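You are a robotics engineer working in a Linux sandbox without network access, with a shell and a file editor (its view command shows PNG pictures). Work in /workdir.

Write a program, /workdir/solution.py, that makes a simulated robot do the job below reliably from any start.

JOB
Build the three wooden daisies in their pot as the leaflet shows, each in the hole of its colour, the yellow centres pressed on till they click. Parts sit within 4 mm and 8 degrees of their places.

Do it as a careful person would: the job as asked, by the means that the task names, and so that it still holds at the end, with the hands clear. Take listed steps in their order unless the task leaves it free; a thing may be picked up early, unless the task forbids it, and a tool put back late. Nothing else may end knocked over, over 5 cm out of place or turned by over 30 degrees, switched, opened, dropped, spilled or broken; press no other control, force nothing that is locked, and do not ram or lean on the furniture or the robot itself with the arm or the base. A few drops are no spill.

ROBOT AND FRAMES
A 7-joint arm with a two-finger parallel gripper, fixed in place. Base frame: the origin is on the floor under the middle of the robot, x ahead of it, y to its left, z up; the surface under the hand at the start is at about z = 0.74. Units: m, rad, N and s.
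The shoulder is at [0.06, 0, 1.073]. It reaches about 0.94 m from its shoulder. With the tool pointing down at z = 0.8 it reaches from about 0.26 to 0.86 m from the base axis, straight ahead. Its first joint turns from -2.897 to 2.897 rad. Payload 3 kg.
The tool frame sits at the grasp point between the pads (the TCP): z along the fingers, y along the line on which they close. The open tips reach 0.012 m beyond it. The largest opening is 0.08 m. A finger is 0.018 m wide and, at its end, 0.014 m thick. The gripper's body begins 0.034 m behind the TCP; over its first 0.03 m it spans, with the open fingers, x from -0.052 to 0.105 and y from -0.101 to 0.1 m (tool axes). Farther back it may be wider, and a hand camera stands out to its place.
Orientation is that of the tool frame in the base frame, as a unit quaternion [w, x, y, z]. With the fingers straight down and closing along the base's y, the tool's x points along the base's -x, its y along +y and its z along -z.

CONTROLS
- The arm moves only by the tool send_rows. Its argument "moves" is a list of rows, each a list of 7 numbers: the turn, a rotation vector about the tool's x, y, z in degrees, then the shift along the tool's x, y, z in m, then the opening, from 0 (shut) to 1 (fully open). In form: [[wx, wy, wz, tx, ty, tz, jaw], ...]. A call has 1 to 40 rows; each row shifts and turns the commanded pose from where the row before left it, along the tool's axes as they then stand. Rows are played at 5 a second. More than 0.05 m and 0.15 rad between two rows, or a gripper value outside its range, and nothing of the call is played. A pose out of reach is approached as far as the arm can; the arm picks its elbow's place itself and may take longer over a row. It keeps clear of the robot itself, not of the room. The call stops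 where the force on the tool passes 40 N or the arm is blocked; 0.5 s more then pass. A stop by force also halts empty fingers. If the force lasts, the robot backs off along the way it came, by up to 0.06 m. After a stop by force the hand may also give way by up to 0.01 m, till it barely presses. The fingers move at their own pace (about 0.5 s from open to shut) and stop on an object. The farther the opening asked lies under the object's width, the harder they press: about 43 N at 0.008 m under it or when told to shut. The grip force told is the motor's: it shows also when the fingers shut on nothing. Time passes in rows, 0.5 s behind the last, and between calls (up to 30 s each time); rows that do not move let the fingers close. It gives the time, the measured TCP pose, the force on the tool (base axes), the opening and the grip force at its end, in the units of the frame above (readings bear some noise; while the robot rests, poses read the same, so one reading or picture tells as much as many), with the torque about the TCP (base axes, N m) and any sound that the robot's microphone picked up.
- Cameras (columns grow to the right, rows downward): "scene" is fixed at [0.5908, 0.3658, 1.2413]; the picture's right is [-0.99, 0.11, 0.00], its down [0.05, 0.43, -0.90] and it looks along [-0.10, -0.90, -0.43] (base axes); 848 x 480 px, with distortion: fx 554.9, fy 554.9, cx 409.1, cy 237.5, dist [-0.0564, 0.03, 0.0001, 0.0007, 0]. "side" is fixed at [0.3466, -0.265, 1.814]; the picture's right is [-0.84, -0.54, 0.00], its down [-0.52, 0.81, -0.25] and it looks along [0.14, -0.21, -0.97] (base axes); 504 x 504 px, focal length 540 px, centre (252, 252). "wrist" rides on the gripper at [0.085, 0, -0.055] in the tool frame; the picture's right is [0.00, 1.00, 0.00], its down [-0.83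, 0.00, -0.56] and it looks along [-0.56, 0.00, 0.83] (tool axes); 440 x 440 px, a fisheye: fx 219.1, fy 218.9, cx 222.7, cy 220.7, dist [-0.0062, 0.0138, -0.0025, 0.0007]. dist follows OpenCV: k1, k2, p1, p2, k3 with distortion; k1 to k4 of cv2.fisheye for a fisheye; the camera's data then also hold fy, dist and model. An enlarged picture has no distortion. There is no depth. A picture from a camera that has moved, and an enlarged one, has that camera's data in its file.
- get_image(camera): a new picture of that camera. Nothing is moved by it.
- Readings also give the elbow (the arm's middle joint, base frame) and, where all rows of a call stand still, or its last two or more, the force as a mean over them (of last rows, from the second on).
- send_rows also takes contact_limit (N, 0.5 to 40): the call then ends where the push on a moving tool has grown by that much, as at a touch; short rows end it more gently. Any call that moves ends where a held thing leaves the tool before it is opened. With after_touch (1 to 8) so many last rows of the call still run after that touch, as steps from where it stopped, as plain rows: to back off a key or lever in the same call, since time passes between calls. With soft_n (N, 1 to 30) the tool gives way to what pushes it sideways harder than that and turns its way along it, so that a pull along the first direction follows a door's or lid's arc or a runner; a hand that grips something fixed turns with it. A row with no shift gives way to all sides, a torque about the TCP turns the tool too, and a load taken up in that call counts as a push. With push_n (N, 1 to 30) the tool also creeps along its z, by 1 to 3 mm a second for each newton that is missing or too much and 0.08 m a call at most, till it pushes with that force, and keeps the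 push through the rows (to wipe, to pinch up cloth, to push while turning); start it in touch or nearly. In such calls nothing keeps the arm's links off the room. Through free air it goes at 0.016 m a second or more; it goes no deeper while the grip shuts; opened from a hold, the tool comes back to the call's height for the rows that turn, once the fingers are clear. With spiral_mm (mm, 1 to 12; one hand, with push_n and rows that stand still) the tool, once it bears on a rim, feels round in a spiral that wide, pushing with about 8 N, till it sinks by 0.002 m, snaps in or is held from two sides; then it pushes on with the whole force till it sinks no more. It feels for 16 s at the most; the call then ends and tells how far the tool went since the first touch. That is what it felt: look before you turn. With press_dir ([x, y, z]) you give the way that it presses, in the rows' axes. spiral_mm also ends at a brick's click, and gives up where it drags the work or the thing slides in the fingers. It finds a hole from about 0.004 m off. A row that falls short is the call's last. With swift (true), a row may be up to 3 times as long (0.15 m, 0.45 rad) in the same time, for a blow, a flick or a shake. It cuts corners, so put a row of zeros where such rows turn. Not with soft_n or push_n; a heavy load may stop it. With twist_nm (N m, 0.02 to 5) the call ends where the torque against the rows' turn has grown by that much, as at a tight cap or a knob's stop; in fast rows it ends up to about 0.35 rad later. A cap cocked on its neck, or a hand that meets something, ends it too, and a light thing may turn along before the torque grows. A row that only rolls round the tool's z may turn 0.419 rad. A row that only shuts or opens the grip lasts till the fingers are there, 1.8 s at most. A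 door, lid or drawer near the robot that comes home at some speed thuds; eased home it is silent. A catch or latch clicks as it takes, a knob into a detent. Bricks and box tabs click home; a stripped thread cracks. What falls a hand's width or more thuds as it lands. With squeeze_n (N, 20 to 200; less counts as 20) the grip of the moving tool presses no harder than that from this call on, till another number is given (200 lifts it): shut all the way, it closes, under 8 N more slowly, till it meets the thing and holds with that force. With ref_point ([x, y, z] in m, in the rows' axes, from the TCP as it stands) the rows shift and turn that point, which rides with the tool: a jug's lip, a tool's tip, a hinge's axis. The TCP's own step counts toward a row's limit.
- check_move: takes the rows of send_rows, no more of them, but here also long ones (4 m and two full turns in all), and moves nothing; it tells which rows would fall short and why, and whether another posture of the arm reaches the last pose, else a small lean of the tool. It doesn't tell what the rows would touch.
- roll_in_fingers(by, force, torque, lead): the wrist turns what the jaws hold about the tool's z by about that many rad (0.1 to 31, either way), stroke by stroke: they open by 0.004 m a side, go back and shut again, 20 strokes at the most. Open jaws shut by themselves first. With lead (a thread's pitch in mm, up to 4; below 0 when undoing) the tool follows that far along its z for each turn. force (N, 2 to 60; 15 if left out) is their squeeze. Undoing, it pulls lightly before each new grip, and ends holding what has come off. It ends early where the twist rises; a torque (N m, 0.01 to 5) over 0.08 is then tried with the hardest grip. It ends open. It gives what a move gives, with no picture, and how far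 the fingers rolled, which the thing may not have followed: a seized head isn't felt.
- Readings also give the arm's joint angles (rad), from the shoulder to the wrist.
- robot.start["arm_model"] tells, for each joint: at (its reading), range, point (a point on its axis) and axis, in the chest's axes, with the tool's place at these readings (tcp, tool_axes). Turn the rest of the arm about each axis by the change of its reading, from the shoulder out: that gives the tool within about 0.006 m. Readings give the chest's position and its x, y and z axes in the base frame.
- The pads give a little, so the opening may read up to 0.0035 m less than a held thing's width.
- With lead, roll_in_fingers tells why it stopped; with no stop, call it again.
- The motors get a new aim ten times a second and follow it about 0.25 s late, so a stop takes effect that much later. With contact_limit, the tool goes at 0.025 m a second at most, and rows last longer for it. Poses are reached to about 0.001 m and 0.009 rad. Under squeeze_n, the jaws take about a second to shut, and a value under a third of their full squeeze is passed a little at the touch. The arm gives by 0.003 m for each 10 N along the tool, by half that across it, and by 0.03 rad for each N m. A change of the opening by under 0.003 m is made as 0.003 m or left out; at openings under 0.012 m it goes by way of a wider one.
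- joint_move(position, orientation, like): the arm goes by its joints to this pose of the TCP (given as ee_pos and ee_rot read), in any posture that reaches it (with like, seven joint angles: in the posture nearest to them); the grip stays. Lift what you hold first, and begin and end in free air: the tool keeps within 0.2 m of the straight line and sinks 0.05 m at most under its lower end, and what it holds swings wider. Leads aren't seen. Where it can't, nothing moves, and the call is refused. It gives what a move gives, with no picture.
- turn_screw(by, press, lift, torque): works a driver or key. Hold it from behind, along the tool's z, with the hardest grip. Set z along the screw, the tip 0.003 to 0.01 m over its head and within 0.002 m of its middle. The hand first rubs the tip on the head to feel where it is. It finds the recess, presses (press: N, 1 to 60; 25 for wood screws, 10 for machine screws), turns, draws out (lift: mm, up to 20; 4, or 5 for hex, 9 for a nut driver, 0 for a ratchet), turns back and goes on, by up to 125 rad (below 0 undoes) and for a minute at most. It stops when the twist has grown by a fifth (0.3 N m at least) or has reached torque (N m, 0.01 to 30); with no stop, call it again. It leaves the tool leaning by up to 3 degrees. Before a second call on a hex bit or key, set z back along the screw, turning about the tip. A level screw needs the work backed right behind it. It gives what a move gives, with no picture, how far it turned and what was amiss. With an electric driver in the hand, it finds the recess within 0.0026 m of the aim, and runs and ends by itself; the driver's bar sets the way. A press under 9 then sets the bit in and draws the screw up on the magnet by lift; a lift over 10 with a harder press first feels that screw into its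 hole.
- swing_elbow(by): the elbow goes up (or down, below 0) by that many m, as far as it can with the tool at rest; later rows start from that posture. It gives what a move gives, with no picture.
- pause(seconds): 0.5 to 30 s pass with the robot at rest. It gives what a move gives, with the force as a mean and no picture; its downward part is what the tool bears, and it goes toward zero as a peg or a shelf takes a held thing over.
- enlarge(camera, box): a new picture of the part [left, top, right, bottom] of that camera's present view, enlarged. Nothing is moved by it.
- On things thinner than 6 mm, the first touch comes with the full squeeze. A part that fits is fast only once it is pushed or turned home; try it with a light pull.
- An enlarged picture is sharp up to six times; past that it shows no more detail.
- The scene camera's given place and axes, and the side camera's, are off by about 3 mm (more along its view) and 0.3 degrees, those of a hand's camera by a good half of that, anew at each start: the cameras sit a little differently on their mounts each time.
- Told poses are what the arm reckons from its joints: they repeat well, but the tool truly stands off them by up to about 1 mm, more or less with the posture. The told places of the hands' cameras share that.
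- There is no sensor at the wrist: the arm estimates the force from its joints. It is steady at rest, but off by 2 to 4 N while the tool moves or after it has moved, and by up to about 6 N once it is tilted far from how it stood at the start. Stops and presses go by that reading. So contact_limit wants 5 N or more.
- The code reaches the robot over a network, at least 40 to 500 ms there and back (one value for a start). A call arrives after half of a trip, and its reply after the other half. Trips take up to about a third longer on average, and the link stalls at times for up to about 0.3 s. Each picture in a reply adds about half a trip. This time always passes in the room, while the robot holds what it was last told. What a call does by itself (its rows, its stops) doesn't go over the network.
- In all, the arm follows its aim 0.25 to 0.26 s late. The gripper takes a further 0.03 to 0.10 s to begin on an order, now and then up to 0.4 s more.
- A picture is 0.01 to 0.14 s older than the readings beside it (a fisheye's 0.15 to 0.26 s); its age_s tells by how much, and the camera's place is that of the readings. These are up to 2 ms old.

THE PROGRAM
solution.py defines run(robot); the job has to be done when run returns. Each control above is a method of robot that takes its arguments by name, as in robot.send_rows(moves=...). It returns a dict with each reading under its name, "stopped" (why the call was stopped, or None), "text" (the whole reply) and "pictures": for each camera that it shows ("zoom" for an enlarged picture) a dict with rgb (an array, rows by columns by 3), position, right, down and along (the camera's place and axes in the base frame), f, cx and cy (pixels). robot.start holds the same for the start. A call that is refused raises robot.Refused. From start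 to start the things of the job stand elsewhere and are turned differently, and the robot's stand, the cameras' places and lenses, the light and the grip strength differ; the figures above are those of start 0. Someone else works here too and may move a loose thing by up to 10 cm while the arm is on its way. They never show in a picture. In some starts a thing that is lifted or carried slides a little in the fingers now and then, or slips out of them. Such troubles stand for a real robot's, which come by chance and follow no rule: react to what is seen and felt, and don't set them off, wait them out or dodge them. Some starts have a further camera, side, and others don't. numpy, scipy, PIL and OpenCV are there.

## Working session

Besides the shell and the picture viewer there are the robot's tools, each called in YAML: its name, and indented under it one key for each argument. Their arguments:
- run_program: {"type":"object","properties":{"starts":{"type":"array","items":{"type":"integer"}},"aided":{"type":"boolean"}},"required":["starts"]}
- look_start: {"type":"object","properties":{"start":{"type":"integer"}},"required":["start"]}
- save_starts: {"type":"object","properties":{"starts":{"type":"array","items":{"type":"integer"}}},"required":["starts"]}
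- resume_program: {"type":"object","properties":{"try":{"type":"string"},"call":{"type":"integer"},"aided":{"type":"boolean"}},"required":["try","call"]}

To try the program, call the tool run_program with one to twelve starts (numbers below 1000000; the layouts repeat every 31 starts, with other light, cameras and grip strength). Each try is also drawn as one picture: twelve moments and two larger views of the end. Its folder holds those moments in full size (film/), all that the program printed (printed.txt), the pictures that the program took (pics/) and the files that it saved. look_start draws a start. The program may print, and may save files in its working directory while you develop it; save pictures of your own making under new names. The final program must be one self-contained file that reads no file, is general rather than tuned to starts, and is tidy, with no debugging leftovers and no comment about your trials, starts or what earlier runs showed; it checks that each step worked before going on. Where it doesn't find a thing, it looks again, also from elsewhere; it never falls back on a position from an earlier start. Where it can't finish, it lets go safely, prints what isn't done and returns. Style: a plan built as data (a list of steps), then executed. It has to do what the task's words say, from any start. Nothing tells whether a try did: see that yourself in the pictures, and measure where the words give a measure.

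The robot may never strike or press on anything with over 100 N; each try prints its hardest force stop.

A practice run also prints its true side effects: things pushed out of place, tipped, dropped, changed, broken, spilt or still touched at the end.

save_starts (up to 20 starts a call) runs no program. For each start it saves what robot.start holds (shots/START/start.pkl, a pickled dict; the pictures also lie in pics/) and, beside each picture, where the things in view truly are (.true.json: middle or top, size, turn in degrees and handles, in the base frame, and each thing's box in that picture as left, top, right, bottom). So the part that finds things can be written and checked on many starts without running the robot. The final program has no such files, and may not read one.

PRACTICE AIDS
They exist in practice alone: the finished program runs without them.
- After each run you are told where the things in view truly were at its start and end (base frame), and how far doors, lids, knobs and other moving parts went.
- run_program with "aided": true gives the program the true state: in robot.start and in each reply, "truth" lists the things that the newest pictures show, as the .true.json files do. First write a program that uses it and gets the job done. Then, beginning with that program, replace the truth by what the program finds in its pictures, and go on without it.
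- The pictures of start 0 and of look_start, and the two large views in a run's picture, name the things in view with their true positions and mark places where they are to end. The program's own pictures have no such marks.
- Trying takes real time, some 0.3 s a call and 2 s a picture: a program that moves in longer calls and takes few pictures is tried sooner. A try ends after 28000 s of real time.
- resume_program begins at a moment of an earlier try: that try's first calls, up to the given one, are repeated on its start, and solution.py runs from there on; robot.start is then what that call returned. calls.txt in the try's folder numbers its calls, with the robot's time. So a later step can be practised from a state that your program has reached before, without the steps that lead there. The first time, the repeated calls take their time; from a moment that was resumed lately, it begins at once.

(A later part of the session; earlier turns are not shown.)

```bash
cd /workdir && cat dev/p4_robot.py
```

```text
# ---------------------------------------------------------------- the hand

SQUEEZE = 36
TOUCH = 6


class Mishap(Exception):
    """A step did not go as planned; it may be tried again."""


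class Hand:
    """Moves the tool, keeps its readings and takes the hand camera's pictures."""

    def __init__(self, robot):
        self.robot, self.chain = robot, Chain(robot.start)
        self.lens = robot.start['pictures']['wrist']
        self.read(robot.start)
        self.aim, self.jaw = self.tool, self.opening
        self.mount = inverse(self.tool) @ camera_pose(self.lens)
        self.mount_error, self.balance = np.zeros(3), np.ones(3)
        self.clicks = 0

    def read(self, reply):
        w, x, y, z = reply['ee_rot']
        self.tool = pose(reply['ee_pos'], Rotation.from_quat([x, y, z, w]).as_matrix())
        self.angles, self.opening = np.array(reply['joint angles']), reply['opening']
        self.force = np.array(reply['ft_force'])

    def follow(self, poses, **options):
        """Go through the poses, one a row; gives the reason if the robot stopped."""
        jaw = float(np.clip(self.jaw / FULL_OPENING, 0, 1))
        for first in range(0, len(poses), 40):
            batch = poses[first:first + 40]
            rows = [[*(turn_between(A, B) / DEG).tolist(), *apply(inverse(A), B[:3, 3]).tolist(), jaw]
                    for A, B in zip([self.aim] + batch, batch)]
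            reply = self.robot.send_rows(moves=rows, **options)
            self.read(reply)
            self.clicks += any(word in str(reply.get('heard')) for word in ('snap', 'click'))
            self.aim = self.tool if reply['stopped'] else batch[-1]
            if reply['stopped']:
                return reply['stopped']
        return None

    def go(self, legs):
        """Go along a route through free air."""
        poses = [T for leg in legs if leg for T in leg[2:-1:3] + [leg[-1]] * 2]
        stopped = self.follow(poses + poses[-1:])
        if not stopped and np.linalg.norm(self.tool[:3, 3] - self.aim[:3, 3]) > 3 * MM:
            stopped = self.follow([self.aim] * 3)
        if not stopped and np.linalg.norm(self.tool[:3, 3] - self.aim[:3, 3]) > 3 * MM:
            miss, self.aim = inverse(self.tool) @ self.aim, self.tool
            stopped = 'it fell short' if np.linalg.norm(miss[:3, 3]) > 8 * MM else self.step(miss)
        if stopped:
            raise Mishap(f'the arm stopped on its way: {stopped}')

    def step(self, change, stride=0.02, **options):
        """Shift and turn the tool by a small pose change given in its own frame."""
        swing = turn_between(np.eye(4), change)
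        count = int(max(np.linalg.norm(change[:3, 3]) / stride, np.linalg.norm(swing) / 0.06)) + 1
        return self.follow([self.aim @ pose(change[:3, 3] * t, turn(swing * t))
                            for t in np.arange(1, count + 1) / count], **options)

    def shift(self, by, stride=0.02, **options):
        return self.step(pose(by @ self.aim[:3, :3]), stride, **options)

    def feel(self, goal, stride=4 * MM, limit=TOUCH):
        """Go to a nearby pose, but stop at a touch."""
        return self.step(inverse(self.tool) @ goal, stride, contact_limit=limit)

    def settle(self, goal, pivot, within):
        """Correct the pose until a point that rides with the tool is right, seen from above."""
        for _ in range(8):
            miss = apply(goal, pivot) - apply(self.tool, pivot)
            if np.hypot(*miss[:2]) < within and abs(miss[2]) < 1 * MM:
                return
            stopped = self.shift(0.75 * miss)
            if stopped:
                raise Mishap(f'the arm stopped: {stopped}')

    def grip(self, opening):
        self.jaw = opening
        self.follow([self.aim], squeeze_n=SQUEEZE)

    def shut(self):
        """Shut the empty fingers."""
        self.grip(0.0)
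        if self.opening > 2.5 * MM:
            self.grip(self.opening + 12 * MM)
            raise Mishap('something is between the fingers')

    def lift_elbow(self):
        """Bring the elbow back up if it has wandered to one side."""
        if abs(self.angles[2]) > 0.45:
            self.read(self.robot.swing_elbow(by=0.2))
            self.aim = self.tool

    def view(self, picture):
        tool = camera_pose(picture) @ inverse(self.mount)
        camera = tool @ shifted(self.mount, self.mount_error)
        return View(picture, camera, tool, self.opening, self.balance)

    def overview(self):
        return self.view(self.robot.get_image(camera='wrist')['pictures']['wrist'])

    def close_up(self, point, radius):
        """An enlarged view of a ball in the room; the whole picture if that lies at its edge."""
        whole = View(self.lens, self.tool @ shifted(self.mount, self.mount_error))
        pixel, size = whole.project(point), np.array(whole.rgb.shape[1::-1])
        off = np.linalg.norm(pixel - size / 2) / self.lens['f']
        if off > 50 * DEG:
            return self.overview()
        spread = min(np.arctan(radius / np.linalg.norm(point - whole.eye)), (72 * DEG - off) / 1.4)
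        half = int(max(self.lens['f'] * spread, 34))
        corner = np.clip(pixel.round().astype(int) - half, 0, size - 2 * half)
        reply = self.robot.enlarge(camera='wrist', box=[*corner.tolist(), *(corner + 2 * half).tolist()])
        return self.view(reply['pictures']['zoom'])

    def measure_mount(self):
        """Find how far the camera sits off its told place from the open fingertips."""
        views = [self.close_up(apply(self.tool, (5 * MM, side * 47 * MM, 3 * MM)), 16 * MM)
                 for side in (1, -1)]
        tool = views[0].tool
        for view in views:
            view.hand = []
        T, score = fit(OPEN_FINGERTIPS, tool, views, (3, 3, 3, 0, 0, 0), reach=4 * MM)
        if score > 0.45:
            self.mount_error = self.mount_error - apply(inverse(tool), T[:3, 3])
        return score > 0.45


# ---------------------------------------------------------------- the things on the table

@dataclass(eq=False)
class Part:
    kind: Kind
    pose: np.ndarray
    daisy: str = None       # the colour of the daisy that it is built into

    def middle(self):
        return apply(self.pose, self.kind.middle)


@dataclass(eq=False)
class Patch:
    """A patch of colour in a picture, laid on a level plane."""
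    colour: str
    middle: np.ndarray
    area: float
    length: float
    direction: float
    eye: np.ndarray
    view: View = None

    def at_height(self, z):
        return self.eye + (self.middle - self.eye) * (z - self.eye[2]) / (self.middle[2] - self.eye[2])

    def kinds(self):
        """The parts that could make such a patch."""
        if self.colour in ('blue', 'pink', 'white') and self.area < max(0.3 * self.length ** 2, 3e-4):
            return []
        return [kind for kind in KINDS.values() if kind.colour == self.colour
                and 0.8 * kind.radius < self.length < 2.6 * kind.radius + 0.015]


@dataclass
class Scene:
    """Where everything is thought to be."""
    pot: np.ndarray = None
    board: np.ndarray = None
    leaflet: np.ndarray = None
    parts: list = field(default_factory=list)

    def solids(self, but=()):
        if self.board is None:
            return [(TABLE, pose((0, 0, TABLE_Z + 0.2)))]
        things = [(POT.bulk, self.pot), (BOARD.bulk, self.board)]
        things += [] if self.leaflet is None else [(LEAFLET.bulk + [WALL], self.leaflet)]
        things += [(part.kind.bulk, part.pose) for part in self.parts if part not in but]
        return [(piece, T) for pieces, T in things for piece in pieces]

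    def screens(self, but=()):
        """The solids that can hide a part."""
        return [(piece, T) for piece, T in self.solids(but) if piece not in (TABLE, PLATE)]

    def coloured(self, but=()):
        """The solids that show in the colours of the parts."""
        return [(piece, T) for piece, T in self.solids(but) if piece not in BOARD.bulk]

    def on_board(self, points, border=0.0):
        flat = apply(inverse(self.board), points)[..., :2]
        return (np.abs(flat) < PLATE.high[:2] - border).all(-1)

    def on_pot(self, points):
        return np.linalg.norm((points - self.pot[:3, 3])[..., :2], axis=-1) < POT_TOP_RADIUS

    def floor(self, points, border=0.0):
        """The height of the table, the board or the pot under these points."""
        return self.board[2, 3] + (POT_HEIGHT * self.on_pot(points)
                                   - BOARD_THICKNESS * ~self.on_board(points, border))

    def support(self, point):
        """The height of what a part stands on at this point."""
        spot = apply(inverse(self.board), point) * [1, 1, 0] + 3 * MM * UP
        return self.floor(point) + RAIL_HEIGHT * any(rails.distance(spot) < 0 for rails in RAILS)

    def loose(self, kind=None):
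        return [part for part in self.parts if part.daisy is None and kind in (None, part.kind)]

    def without(self, part):
        return replace(self, parts=[other for other in self.parts if other is not part])

    def missing(self):
        have = [part.kind.name for part in self.parts]
        wanted = [step.part for step in PLAN if step.action == 'mount']
        return {name for name in wanted if have.count(name) < wanted.count(name)}

    def stack(self, daisy):
        return [part for part in self.parts if part.daisy == daisy]

    def spin_miss(self, part):
        """By how much leaves or petals have to turn to lie as the leaflet shows; 0 if near enough."""
        spin = spin_of(self.pot) + LEAF_SPINS[part.daisy] * (part.kind.name == 'leaf sleeve')
        miss = wrap(spin - spin_of(part.pose), 2 * np.pi / part.kind.order)
        return miss * (abs(miss) > SPIN_WITHIN)

    def seat(self, kind, daisy):
        """The pose in which a part belongs, on what the daisy has so far."""
        stack, spin = self.stack(daisy), spin_of(self.pot)
        if kind.is_stem:
            return upright(apply(self.pot, [*HOLES[daisy] * MM, -HOLE_DEPTH]), spin)
        stem = stack[0]
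        if kind.name == 'leaf sleeve':
            height, spin = HOLE_DEPTH, spin + LEAF_SPINS[daisy]
        else:
            height = stem.kind.neck + sum(part.kind.height for part in stack[2:])
        axes = stem.pose[:3, :3] @ turn((spin - spin_of(stem.pose)) * UP)
        return pose(apply(stem.pose, height * UP), axes)

    def lean(self, daisy, point):
        """Tip a daisy in its hole, so that its axis passes through a point."""
        stem = self.stack(daisy)[0].pose
        axes = turn(np.cross(stem[:3, 2], unit(point - stem[:3, 3]))) @ stem[:3, :3]
        change = pose(stem[:3, 3], axes) @ inverse(stem)
        for part in self.stack(daisy):
            part.pose = change @ part.pose


def patches(view, colours, middle, half, scene=None, known=(), grain=1.5 * MM):
    """The patches of these colours on a level square, but for those that known solids explain."""
    steps = np.arange(-half, half, grain)
    points = middle + np.stack([*np.meshgrid(steps, steps), np.zeros((len(steps),) * 2)], -1)
    pixels = view.project(points)
    seen, found = view.inside(pixels), []
    for colour in colours:
        mask = seen & (sample(view.likeness(colour), pixels) > 0.5)
        if colour == 'white':   # brighter than the board, and bluer than the table's wood
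            rgb, board = sample(view.rgb, pixels), seen & scene.on_board(points)
            mask &= rgb.max(2) > 1.4 * (np.percentile(rgb.max(2)[board], 40) if board.any() else 0)
            mask &= board | (rgb[..., 2] > 0.97 * rgb[..., 0])
        mask[mask] = ~view.hidden(view.eye + 1.3 * (points[mask] - view.eye), known, slack=-4 * MM)
        joined = cv2.dilate(mask.astype(np.uint8), np.ones((3, 3), np.uint8))
        count, labels = cv2.connectedComponents(joined)
        for label in range(1, count):
            spots = points[mask & (labels == label)]
            if len(spots) * grain ** 2 > (9 * MM) ** 2:
                direction = bearing(np.linalg.eigh(np.cov(spots[:, :2].T))[1][:, 1])
                found.append(Patch(colour, spots.mean(0), len(spots) * grain ** 2,
                                   np.ptp(spots @ level(direction)), direction, view.eye))
    return found


def pot_guesses(view):
    """Poses of the pot from pink and blue patches that lie as its rings do."""
    top = np.array([*(view.eye + 0.2 * unit(view.camera[:3, 2] * [1, 1, 0]))[:2],
                    TABLE_Z + BOARD_THICKNESS + POT_HEIGHT])
    rings = [patch for patch in patches(view, ('pink', 'blue'), top, 0.55)
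             if patch.length < 42 * MM]
    pink, blue = (np.array([*HOLES[colour], 0]) * MM for colour in ('pink', 'blue'))
    guesses = []
    for a, b in itertools.permutations(rings, 2):
        misfit = abs(np.linalg.norm(b.middle - a.middle) - np.linalg.norm(blue - pink))
        if (a.colour, b.colour) == ('pink', 'blue') and misfit < 10 * MM:
            spin = bearing(b.middle - a.middle) - bearing(blue - pink)
            place = (a.middle + b.middle - turn(spin * UP) @ (pink + blue)) / 2
            guesses.append((misfit + 0.3 * abs(a.length + b.length - 50 * MM), upright(place, spin)))
    return [T for _, T in sorted(guesses, key=lambda guess: guess[0])]


def tidy(kind, T):
    """The same pose of a round part, with its y axis level."""
    if kind.order:
        return T
    y = unit(np.cross(UP, T[:3, 2]) + 1e-3 * np.array([0, 1, 0]))
    x = unit(np.cross(y, T[:3, 2]))
    return pose(T[:3, 3], np.array([x, np.cross(T[:3, 2], x), T[:3, 2]]).T)


def resting_poses(kind, patch, scene):
    """The poses in which a part may lie under a patch, in rounds: the usual ones first, and last
    those in which it rests on other things."""
    def resting(leans, headings=(0,), spins=(0,), slides=(0,), lifts=(0,)):
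        for lean, heading, spin, slide, lift in itertools.product(leans, headings, spins, slides, lifts):
            axes = turn(heading * UP) @ turn([0, lean * DEG, 0]) @ turn(spin * UP)
            mass = (kind.neck / 2 + slide * MM) * UP if kind.is_stem else kind.middle
            height = floor + lift * MM + (axes @ mass)[2] - (kind.corners @ axes[2]).min()
            place = patch.at_height(height + 0.2 * (height - floor) * (not kind.is_stem))
            yield pose((*place[:2], height) - axes @ mass, axes)

    along, raised = patch.direction, (7, 14, 21)
    around, halfway = along + np.arange(0, 360, 30) * DEG, along + np.arange(0, 180, 30) * DEG
    floor = min(scene.support(patch.middle), patch.middle[2])
    if kind.is_stem:
        ends, away = (along, along + np.pi), unit((patch.middle - patch.eye) * [1, 1, 0])
        feet = [patch.at_height(floor) + (k * MM - patch.length / 2) * away for k in range(-20, 10, 6)]
        feet += [*apply(scene.board, RACK_SEATS)]
        return ([*resting([90], ends, slides=(0, -8, 8)), *map(upright, feet)],
                [*resting([90], ends, slides=range(-40, 41, 8), lifts=(0, 12, 24)),
                 *resting([50, 62, 76, 104, 118, 130], ends, slides=range(-16, 17, 8))], [])
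    if kind.name == 'yellow centre':
        return ([*resting([0, 180]), *resting([90, 114], around)], [],
                [*resting([0], lifts=raised), *resting([40, 100], around, lifts=(0, 10))])
    if kind.name == 'leaf sleeve':
        return ([*resting([0], spins=halfway)],
                [*resting([90], around, [np.pi / 2]), *resting([45], around), *resting([180], spins=halfway)],
                [*resting([0], spins=halfway, lifts=raised),
                 *resting([22, 65, 105, 140], around, np.arange(0, 180, 45) * DEG, lifts=(2,))])
    spins = np.arange(3) * 2 * np.pi / kind.order / 3
    flat = [0, 180] if kind.name.startswith('large') else [0]
    return ([*resting([0], spins=spins)],
            [*resting([24], around, spins), *resting(flat[1:], spins=spins)],
            [*resting(flat, spins=spins, lifts=raised), *resting([48, 70, 90], around, spins)])


def right_side_up(kind, T, view, screens):
    """A pose, turned over if need be: from above, a part has the same outline either way up,
    but a large bloom's green hub or a centre's dark hole shows only if it lies on top."""
    over = T @ pose(2 * kind.grips[0].middle, turn([np.pi, 0, 0]))
    foot_up, foot_down = sorted((T, over), key=lambda side: side[2, 2])
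    ring, hole = (apply(foot_up, circle(radius * MM, z * MM, 16)) for radius, z in ((5.5, 0), (1.2, 1)))
    ring = ring[~view.hidden(ring, screens)]
    if abs(T[2, 2]) < 0.7 or not len(ring):
        return T
    if kind.name == 'yellow centre':
        light = [sample(view.rgb.max(2), view.project(points)[None]) for points in (ring, hole)]
        return foot_up if light[1].min() < 0.5 * np.median(light[0]) else foot_down
    green = sample(view.likeness('green'), view.project(ring)[None])
    return foot_up if green.mean() > 0.6 else foot_down


def visible_share(kind, T, view, screens):
    points = apply(T, kind.skin)
    return np.mean(view.inside(view.project(points)) & ~view.hidden(points, screens, 1.5 * MM))


def refit(kind, T, views, scene, screens):
    """A loose part's pose, out of the floor, and set on its support if it stands upright."""
    T, score = fit(kind, T, views, (3, 3, 2, 4, 4, 6), 3 * MM, screens)
    corners, sight = apply(T, kind.corners), views[0].eye - T[:3, 3]
    floors = np.minimum(scene.floor(corners, 4 * MM), scene.floor(corners.mean(0), -kind.radius))
    sunk = (floors - corners[:, 2]).max()
    if 1.2 * MM < sunk < 8 * MM:
        T, score = fit(kind, shifted(T, sight * sunk / sight[2]), views, (2, 2, 0.2, 2, 2, 4),
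                       2.5 * MM, screens)
    over = T[2, 3] - scene.support(T[:3, 3])
    if lean_of(T) < (5 if kind.order else 10) * DEG and abs(over) < 3.5 * MM:
        stands = upright(T[:3, 3] - sight * over / sight[2], spin_of(T))
        return fit(kind, stands, views, (2, 2, 0.4, 0, 0, 4), 2.5 * MM, screens)
    return T, score


def identify(sightings, scene, screens):
    """The part that best explains the patches seen at one place, or None."""
    sightings = sorted(sightings, key=lambda patch: -patch.area)
    first, views = sightings[0], [patch.view for patch in sightings]
    best = 0.0, None, None
    kinds = [kind for kind in first.kinds() if not kind.is_stem or kind.name in scene.missing()]
    for round_ in range(3):
        for kind in (kind for kind in kinds if round_ < 2 or kind.name in scene.missing()):
            for guess in resting_poses(kind, first, scene)[round_]:
                T, score = fit(kind, guess, views[:2], (6, 6, 4, 9, 9, 12), 6 * MM, screens, most=110)
                shown = max(visible_share(kind, T, view, screens) for view in views[:2])
                if T[:3, 2] @ guess[:3, 2] > np.cos((20 if kind.order else 40) * DEG):
                    best = max(best, (score * min(1, shown / 0.6), kind, T), key=lambda entry: entry[0])
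        if best[0] > 0.55:
            break
    score, kind, T = best
    if score > 0.28:
        if kind.name.startswith(('large', 'yellow')):
            T = right_side_up(kind, T, views[0], screens)
        T, score = refit(kind, T, views, scene, screens)
    return Part(kind, tidy(kind, T)) if kind and score > (0.45 if kind.is_stem else 0.36) else None
```

```bash
cd /workdir && cat dev/p5_look.py dev/p2_vision.py
```

```text
# ---------------------------------------------------------------- looking for things

class Lookout:
    """Carries the camera about the table and keeps the scene up to date."""

    def __init__(self, robot):
        self.hand, self.scene = Hand(robot), Scene()
        self.load = None        # the kind of part in the fingers
        self.grip = None        # where they have it
        self.hold = None        # its pose in the tool's frame
        self.last_seen = None   # where a part was last, before it went missing

    def skin(self):
        load = () if self.load is None else apply(self.hold, self.load.skin)
        return hand_skin(max(self.hand.opening, self.hand.jaw), load)

    def way_to(self, goal):
        """The legs of a clear way to a goal, or None; it goes sideways under what hangs over its ends."""
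        hand, room, skin, low = self.hand, Room(self.scene.solids()), self.skin(), self.load is not None
        legs = route(hand.chain, room, hand.angles, hand.aim, goal, skin, low)
        if legs is None:
            out, back = way_out(room, hand.aim, skin), way_out(room, goal, skin)
            if len(out + back) > 2:
                legs = route(hand.chain, room, hand.angles, out[-1], back[-1], skin, low)
                return legs and (out[1:], *legs, back[-2::-1])
        return legs

    def travel(self, goal):
        legs = self.way_to(goal)
        if legs is None:
            raise Mishap('there is no clear way')
        self.hand.go(legs)

    def look_at(self, point, distance, side=0.0):
        """Turn the camera on a point, from the robot's side or so far round from there."""
        hand, room = self.hand, Room(self.scene.solids())
        heading = bearing(point - hand.chain.shoulder) + side
        for farther, tilt in itertools.product((0, 0.06, 0.12), (-15, 0, 15)):
            axes = tool_axes(heading, tilt * DEG)
            eye = point - (distance + farther) * axes @ hand.mount[:3, 2]
            goal = pose(eye - axes @ hand.mount[:3, 3], axes)
            costs = [awkwardness(hand.chain, room, goal, k * FULL_OPENING, 0.0) for k in (0, 0.5, 1)]
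            legs = self.way_to(goal) if None not in costs and max(costs) < 0.8 else None
            if legs:
                hand.go(legs)
                return True
        return False

    def find_pot(self):
        """Find the pot roughly: from where the hand is, else from other places."""
        hand, start = self.hand, self.hand.tool[:3, 3].copy()
        for sweep in (None, 0.0, 0.5, -0.5, 1.0, -1.0, 1.5, -1.5):
            if sweep is not None:
                point = 0.68 * level(bearing(start) + sweep) + TABLE_Z * UP
                if not self.look_at(point, 0.45):
                    continue
            overview = hand.overview()
            for guess in pot_guesses(overview)[:5]:
                view = hand.close_up(guess[:3, 3], 0.085)
                T, score = fit(POT, guess, [view], (8, 8, 2, 0, 0, 8), 8 * MM)
                if score > 0.45 and view.enlarged:
                    return T, overview
        raise Mishap('the pot is not to be seen')

    def survey(self):
        """Measure the camera, the pot, the board, the leaflet and the stems; then find the rest."""
        hand, scene = self.hand, self.scene
        hand.grip(FULL_OPENING)
        pot, overview = self.find_pot()
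        scene.pot, scene.board = pot, pot @ inverse(POT_ON_BOARD)
        hand.balance = hand.balance * self.white_balance(overview)
        overviews, of_pot, of_seats, measured = [], [], [[] for _ in RACK_SEATS], False
        for x in (0.15, -0.07, -0.3):
            if self.look_at(apply(scene.board, (x, 0.03, 0)), 0.4):
                measured = measured or hand.measure_mount()
                overviews.append(hand.overview())
                of_pot.append(hand.close_up(pot[:3, 3], 0.08))
                for seat, views in zip(RACK_SEATS, of_seats):
                    if x < 0:
                        views.append(hand.close_up(apply(scene.board, seat + 0.085 * UP), 0.085))
        scene.pot, score = fit(POT, pot, of_pot, (5, 5, 4, 0, 0, 4), 5 * MM)
        if score < 0.35 or not measured:
            raise Mishap('the pot and the fingertips could not be measured')
        guess = scene.pot @ inverse(POT_ON_BOARD)
        scene.board = fit(BOARD, guess, overviews, (3, 3, 0, 0, 0, 1), 6 * MM,
                          [(POT.bulk[0], scene.pot)])[0]
        self.find_stems(of_seats)
        self.find_leaflet(overviews)
        self.search_table()

    def white_balance(self, overview):
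        """Gains for red, green and blue that give the board its bluish grey."""
        spots = [(x, y, 0) for x in np.arange(-0.39, 0.4, 0.02) for y in np.arange(-0.15, 0.16, 0.02)]
        points = apply(self.scene.board, spots)
        pixels = overview.project(points)
        pixels = pixels[overview.inside(pixels) & ~overview.hidden(points, self.scene.screens(), -0.005)]
        gains = np.array([0.93, 0.97, 1.1]) / np.median(sample(overview.rgb, pixels[None])[0], 0)
        return gains / gains.mean()

    def find_stems(self, of_seats):
        scene, stems = self.scene, [kind for kind in KINDS.values() if kind.is_stem]
        scene.parts = []
        fits = [{kind: fit(kind, upright(apply(scene.board, seat)), views,
                           (2, 2, 0.5, 1.5, 1.5, 0), 5 * MM, scene.screens(), pivot=np.zeros(3))
                 for kind in stems} for seat, views in zip(RACK_SEATS, of_seats)]
        order = max(itertools.permutations(stems),
                    key=lambda kinds: sum(found[kind][1] for found, kind in zip(fits, kinds)))
        scene.parts = [Part(kind, found[kind][0]) for found, kind in zip(fits, order)
                       if found[kind][1] > 0.3]

    def find_leaflet(self, overviews):
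        scene = self.scene
        fits = [fit(LEAFLET, scene.board @ pose((x, 0.187, -BOARD_THICKNESS)), overviews,
                    (15, 15, 0, 0, 0, 2), 15 * MM, scene.screens(), pivot=np.zeros(3))
                for x in np.arange(-0.15, 0.16, 0.025)]
        scene.leaflet = max(fits, key=lambda entry: entry[1])[0]

    def search_table(self):
        """Look over the whole table, and again from elsewhere while a part is missing."""
        board = self.scene.board
        for distance, side, places in (
                (0.36, 0.0, ((-0.3, -0.03), (0, 0.02), (0.27, 0.04))),
                (0.3, 0.7, ((0.35, 0), (0.1, 0.1), (-0.2, 0.1), (-0.35, -0.1))),
                (0.3, -0.7, ((-0.4, -0.25), (-0.1, -0.25), (0.3, -0.2), (0.4, 0.1), (0, 0.1),
                             (-0.35, 0.12)))):
            self.search([(apply(board, (x, y, 0)), distance, side) for x, y in places],
                        apply(board, (0, -0.05, 0)), 0.62)
            if not self.scene.missing():
                return

    def search_near(self, point, half=0.26):
        point = np.array([*point[:2], self.scene.board[2, 3]])
        self.search([(point, 0.27, side) for side in (-0.6, 0.6)], point, half)

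    def search_pot(self):
        top = self.scene.pot[:3, 3]
        self.search([(top, 0.27, side) for side in (-0.9, 0.0, 0.9)], top, 0.1)

    def find_missing(self):
        """Look for a lost part: first where it was last, in the end all over the table."""
        searches = [self.search_pot, self.search_table]
        if self.last_seen is not None:
            searches.insert(int(self.scene.on_pot(self.last_seen)), lambda: self.search_near(self.last_seen))
        for search in searches:
            if self.scene.missing():
                search()

    def search(self, lookouts, middle, half):
        """Add the parts seen from these lookouts on a level square, and drop those that have left."""
        hand, scene, groups = self.hand, self.scene, []
        on_pot = middle[2] > scene.board[2, 3] + POT_HEIGHT / 2
        middle = np.array([*middle[:2], scene.board[2, 3] + on_pot * POT_HEIGHT + 8 * MM])
        for lookout in lookouts:
            if lookout and not self.look_at(*lookout):
                continue
            overview = hand.overview()
            scene.parts = [part for part in scene.parts if not self.has_left(part, overview)]
            colours = {KINDS[name].colour for name in self.scene.missing()} | set(() if on_pot else HUES)
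            known = [entry for entry in scene.coloured() if not (on_pot and entry[0] in POT.bulk)]
            for patch in patches(overview, sorted(colours), middle, half, scene, known):
                x, y, _ = apply(inverse(scene.board), patch.middle)
                group = next((group for group in groups if group[0].colour == patch.colour and
                              np.linalg.norm(group[0].middle - patch.middle) < 0.022), [])
                if (patch.kinds() and len(group) < 3 and abs(x) < 0.58 and -0.45 < y < 0.33
                        and unit(patch.middle - overview.eye)[2] < -0.55
                        and (scene.on_pot(patch.middle) or not on_pot)):
                    patch.view = hand.close_up(patch.middle, max(0.04, patch.length - 0.02))
                if patch.view is not None and patch.view.enlarged:
                    groups += [] if group else [group]
                    group.append(patch)
        for group in sorted(groups, key=lambda group: -sum(patch.area for patch in group)):
            if not hidden(group[0].eye, group[0].middle[None], scene.coloured(), 0.0)[0]:
                part = identify(group, scene, scene.screens())
                if part is not None:
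                    scene.parts = [other for other in scene.parts if other.daisy or
                                   np.linalg.norm(other.middle() - part.middle()) > 0.012] + [part]

    def has_left(self, part, overview):
        """Whether a loose part ought to show in a view, and nothing of its colour does."""
        if part.daisy or part.kind.colour == 'white':
            return False
        points = apply(part.pose, part.kind.middle + 0.7 * (part.kind.skin - part.kind.middle))
        pixels = overview.project(points)
        shown = overview.inside(pixels, 30) & ~overview.hidden(points, self.scene.screens([part]), -3 * MM)
        return (shown.mean() > 0.7 and np.linalg.norm(part.middle() - overview.eye) < 0.45
                and sample(overview.likeness(part.kind.colour), pixels[None, shown]).mean() < 0.1)


# ---------------------------------------------------------------- pictures

# Middle hue, hue tolerance (degrees) and least saturation: in plain light, then in glare.
HUES = {'green': [(138, 42, 0.22)], 'blue': [(200, 19, 0.36), (187, 17, 0.25)],
        'pink': [(333, 27, 0.20), (307, 21, 0.11)], 'yellow': [(50, 13, 0.48), (56, 12, 0.38)]}
POINTING_ERROR = 0.1 * DEG
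GRAZING = np.sin(10 * DEG)


def ramp(value, middle, width):
    return np.clip((value - middle) / width + 0.5, 0, 1)


def camera_pose(picture):
    return pose(picture['position'], rigid([picture['right'], picture['down'], picture['along']]))


class View:
    """A picture, its camera, and the hand as it stood then."""

    def __init__(self, picture, camera=None, tool=None, opening=0.0, balance=(1, 1, 1)):
        self.lens = picture
        self.rgb = np.asarray(picture['rgb'], np.float32) * np.float32(balance)
        self.camera = camera_pose(picture) if camera is None else camera
        self.eye, self.tool = self.camera[:3, 3], tool
        self.hand = [] if tool is None else hand_solids(tool, opening)
        self.enlarged, self.cache = picture.get('model') != 'fisheye', {}

    def project(self, points):
        """Pixels (column, row) of points in the base frame."""
        q = (np.asarray(points) - self.eye) @ self.camera[:3, :3]
        k = self.lens.get('dist', (0, 0, 0, 0))
        if self.lens.get('model') == 'fisheye':
            off = np.hypot(q[..., 0], q[..., 1]) + 1e-12
            a = np.arctan2(off, q[..., 2])
            scale = a * (1 + k[0] * a ** 2 + k[1] * a ** 4 + k[2] * a ** 6 + k[3] * a ** 8) / off
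        else:
            depth = np.maximum(q[..., 2], 1e-4)
            r2 = np.minimum((q[..., 0] ** 2 + q[..., 1] ** 2) / depth ** 2, 2.0)
            scale = (1 + k[0] * r2 + k[1] * r2 ** 2) / depth
        focal = [self.lens['f'], self.lens.get('fy', self.lens['f'])]
        return q[..., :2] * scale[..., None] * focal + [self.lens['cx'], self.lens['cy']]

    def inside(self, pixels, border=3):
        size = np.array(self.rgb.shape[1::-1])
        within = ((pixels > border) & (pixels < size - 1 - border)).all(-1)
        if self.lens.get('model') == 'fisheye':
            within &= np.linalg.norm(pixels - size / 2, axis=-1) < 0.52 * size[0]
        return within

    def hidden(self, points, solids, slack=0.15 * MM):
        return hidden(self.eye, points, self.hand + list(solids), slack)

    def likeness(self, colour):
        """How well each pixel fits a colour, from 0 to 1."""
        if colour not in self.cache:
            soft = cv2.GaussianBlur(self.rgb, (0, 0), 0.8) / 255
            hue, saturation, value = cv2.split(cv2.cvtColor(soft, cv2.COLOR_RGB2HSV))
            if colour == 'any':
                fits = np.ones_like(value)
            elif colour == 'white':
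                fits = ((1 - ramp(saturation, 0.25, 0.1)) * ramp(value, 0.25, 0.2)
                        * (1 - self.likeness('pink')))
            else:
                fits = ramp(value, 0.04, 0.04) * np.max(
                    [ramp(tolerance, np.abs(wrap(hue - middle, 360)), 0.4 * tolerance)
                     * ramp(saturation, least, 0.5 * min(least, 0.24))
                     for middle, tolerance, least in HUES[colour]], 0)
            self.cache[colour] = fits.astype(np.float32)
        return self.cache[colour]

    def slopes(self, blur):
        """The gradient of log brightness per channel, scaled to the height of a step."""
        if blur not in self.cache:
            soft = cv2.GaussianBlur(np.log(self.rgb + 20), (0, 0), blur)
            gain = 2.5 * np.hypot(blur, 0.9) / 8 / np.sqrt(3)
            self.cache[blur] = [cv2.Sobel(soft, cv2.CV_32F, *d, scale=gain) for d in ((1, 0), (0, 1))]
        return self.cache[blur]


def sample(image, pixels):
    pixels = pixels.astype(np.float32)
    return cv2.remap(image, pixels[..., 0], pixels[..., 1], cv2.INTER_LINEAR,
                     borderMode=cv2.BORDER_REPLICATE)


def hidden(eye, points, solids, slack=0.15 * MM):
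    """Which points cannot be seen from the eye for the (Convex, pose) pairs."""
    covered = np.zeros(len(points), bool)
    for piece, T in solids:
        back = inverse(T)
        start, ends = apply(back, eye), apply(back, points)
        middle, sight = (piece.low + piece.high) / 2 - start, ends - start
        along = np.clip(sight @ middle / (sight * sight).sum(1), 0, 1)
        near = ~covered & (np.linalg.norm(sight * along[:, None] - middle, axis=1)
                           < np.linalg.norm(piece.high - piece.low) / 2 - min(slack, 0))
        if near.any():
            covered[near] = piece.hides(start, ends[near], slack)
    return covered


# ---------------------------------------------------------------- laying a shape over pictures

def outline(shape, T, view, screens, most):
    """Indices of the shape's edge points that show in a view, and which border the background."""
    point, _, first, second = shape.edges.transpose(1, 0, 2)
    sight = unit(apply(inverse(T), view.eye) - point)
    facing1, facing2 = (first * sight).sum(1), (second * sight).sum(1)
    contour = ((facing1 > 0) != (facing2 > 0)) & ~shape.is_rim
    crease = (facing1 > 0) & (facing2 > 0) & ((first * second).sum(1) < 0.5)
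    chosen = np.flatnonzero(np.where(shape.is_rim, facing1 > GRAZING, contour | crease))
    chosen = chosen[view.inside(view.project(apply(T, point[chosen])))]
    if len(chosen) > 2 * most:
        chosen = chosen[np.linspace(0, len(chosen) - 1, 2 * most).astype(int)]
    world, own = apply(T, point[chosen]), [(piece, T) for piece in shape.pieces]
    covered = view.hidden(world, screens) | (~shape.is_rim[chosen] & hidden(view.eye, world, own))
    chosen = chosen[~covered]
    if len(chosen) > most:
        chosen = chosen[np.linspace(0, len(chosen) - 1, most).astype(int)]
    beside = apply(T, point[chosen] + 1.0 * MM * unit(first[chosen] + second[chosen]))
    beyond = view.eye + 3 * (beside - view.eye)
    outer = contour[chosen] & ~hidden(view.eye, beyond, own, 0.0)
    plain = outer | (np.maximum(facing1, facing2)[chosen] > GRAZING)
    return chosen[plain], outer[plain]


def match_edges(shape, T, view, chosen, outer, reach):
    """Look across each edge point for the picture's edge.

    Gives the points, the directions in which they were sought (base frame), how far off
    the edge is there (m), the size of a pixel there (m) and how convincing the edge is.
    """
    point, tangent, first, second = shape.edges[chosen].transpose(1, 0, 2)
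    point, tangent = apply(T, point), tangent @ T[:3, :3].T
    across = unit(np.cross(tangent, point - view.eye))
    sight = unit(point - view.eye)
    outward = np.where(shape.is_rim[chosen, None], second, unit(first) + unit(second)) @ T[:3, :3].T
    across *= np.where((across * (outward - sight * (outward * sight).sum(1, keepdims=True))).sum(1)
                       < 0, -1, 1)[:, None]
    pixel = view.project(point)
    ahead = unit(view.project(point + 1e-4 * tangent) - pixel)
    normal = ahead[:, ::-1] * [1, -1]
    gain = ((view.project(point + 1e-4 * across) - pixel) * normal).sum(1) / 1e-4
    normal *= np.sign(gain)[:, None]
    grain = 1 / np.maximum(np.abs(gain), 1.0)
    span = max(reach / np.median(grain), 3.0)
    stride = 1 if span < 14 else 2 if span < 36 else 3
    steps = np.arange(-int(span / stride) - 1, int(span / stride) + 2) * stride
    lines = pixel[:, None] + steps[:, None] * normal[:, None]
    gx, gy = (sample(g, lines) for g in view.slopes(0.9 * stride))
    nx, ny = normal[:, 0, None, None], normal[:, 1, None, None]
    height = np.linalg.norm(gx * nx + gy * ny, axis=2)
    strength = np.maximum(height - np.linalg.norm(gx * ny - gy * nx, axis=2), 0)
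    merit = strength ** 2 / (strength ** 2 + 0.09 ** 2) * (0.75 + 0.25 * np.minimum(strength, 1))
    merit *= view.inside(lines, 1)
    for colour in set(shape.colours[chosen]) - {'any'}:
        rows = shape.colours[chosen] == colour
        near = 1.5 + stride
        within, deeper, without = (
            sample(view.likeness(colour), lines[rows] + aside * normal[rows, None])
            for aside in (-near, -max(near, 1.2 * MM / np.median(grain)), near))
        merit[rows] *= 0.08 + 0.92 * np.maximum(within, 0.9 * deeper)
        if colour != 'white':
            merit[rows] *= 1 - 0.7 * without * outer[rows, None]
    left, middle, right = height[:, :-2], height[:, 1:-1], height[:, 2:]
    merit = merit[:, 1:-1] * ((middle >= left) & (middle > right))
    best = (merit * np.exp(-(steps[1:-1] / span) ** 2 * 1.5)).argmax(1)
    at = np.arange(len(best)), best
    between = 0.5 * (left[at] - right[at]) / np.minimum(left[at] - 2 * middle[at] + right[at], -1e-6)
    offset = (steps[1:-1][best] + stride * np.clip(between, -0.5, 0.5)) * grain
    return point, across, offset, grain, merit[at]


def fit(shape, guess, views, leeway, reach=4 * MM, screens=(), held=False, pivot=None, most=260):
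    """The pose near the guess at which the shape's edges lie on those of the views.

    leeway: the doubt in the guess, as three shifts (mm) and three turns (degrees) about the
    pivot.  With held, poses and leeway are in the tool's frame, else in the base frame.
    Several views may each see the shape a little shifted, as the camera never points quite as
    told.  Gives the pose and the share of the edges that were found.
    """
    pivot = shape.middle if pivot is None else pivot
    frames = [view.tool if held else np.eye(4) for view in views]
    astray = [POINTING_ERROR * np.linalg.norm(apply(F @ guess, pivot) - view.eye) * (len(views) > 1)
              for view, F in zip(views, frames)]
    doubts = np.r_[np.multiply(leeway, [MM] * 3 + [DEG] * 3), np.repeat(astray, 3)]
    prior, moved, T = np.diag(1 / (doubts + 1e-7) ** 2), np.zeros(len(doubts)), guess
    reaches = [max(reach * 0.62 ** (k // 2), 0.4 * MM) for k in range(14)]
    for count, reach in enumerate(reaches[:reaches.index(reaches[-1]) + 2]):
        seen = [shifted(F @ T, by) for F, by in zip(frames, moved[6:].reshape(-1, 3))]
        if count in (0, 2, 5, 8):
            shown = [outline(shape, W, view, screens, most) for view, W in zip(views, seen)]
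        found = []
        for view, F, W, own, (chosen, outer) in zip(views, frames, seen, np.eye(len(views)), shown):
            if len(chosen) > 5:
                point, across, offset, grain, merit = match_edges(shape, W, view, chosen, outer, reach)
                twist = np.cross(point - apply(W, pivot), across)
                rows = np.hstack([across @ F[:3, :3], twist @ F[:3, :3], np.kron(own, across)])
                found.append((rows, offset, grain, merit, np.full(len(merit), min(1, 30 / len(merit)))))
        if not found:
            return guess, 0.0
        rows, offset, grain, merit, share = (np.concatenate(column) for column in zip(*found))
        noise = np.maximum(0.7 * grain, 0.2 * reach)
        step = np.zeros(len(moved))
        for _ in range(4):
            weight = share * merit / noise ** 2 / (1 + ((offset - rows @ step) / (1.5 * noise)) ** 2)
            step = np.linalg.solve((rows.T * weight) @ rows + prior,
                                   (rows.T * weight) @ offset - prior @ moved)
        moved += step
        axes = turn(step[3:6]) @ T[:3, :3]
        T = pose(apply(T, pivot) + step[:3] - axes @ pivot, axes)
    miss = (offset - rows @ step) / np.maximum(1.8 * grain, 0.35 * MM)
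    return T, float(np.mean(merit * np.exp(-miss ** 2)))


def best_fit(shape, guesses, *arguments, **options):
    """The best of the fits from several guesses, of which the first is the likeliest."""
    fits = [fit(shape, guess, *arguments, **options) for guess in guesses]
    return max(fits, key=lambda entry: entry[1] * (1.12 if entry is fits[0] else 1))
```

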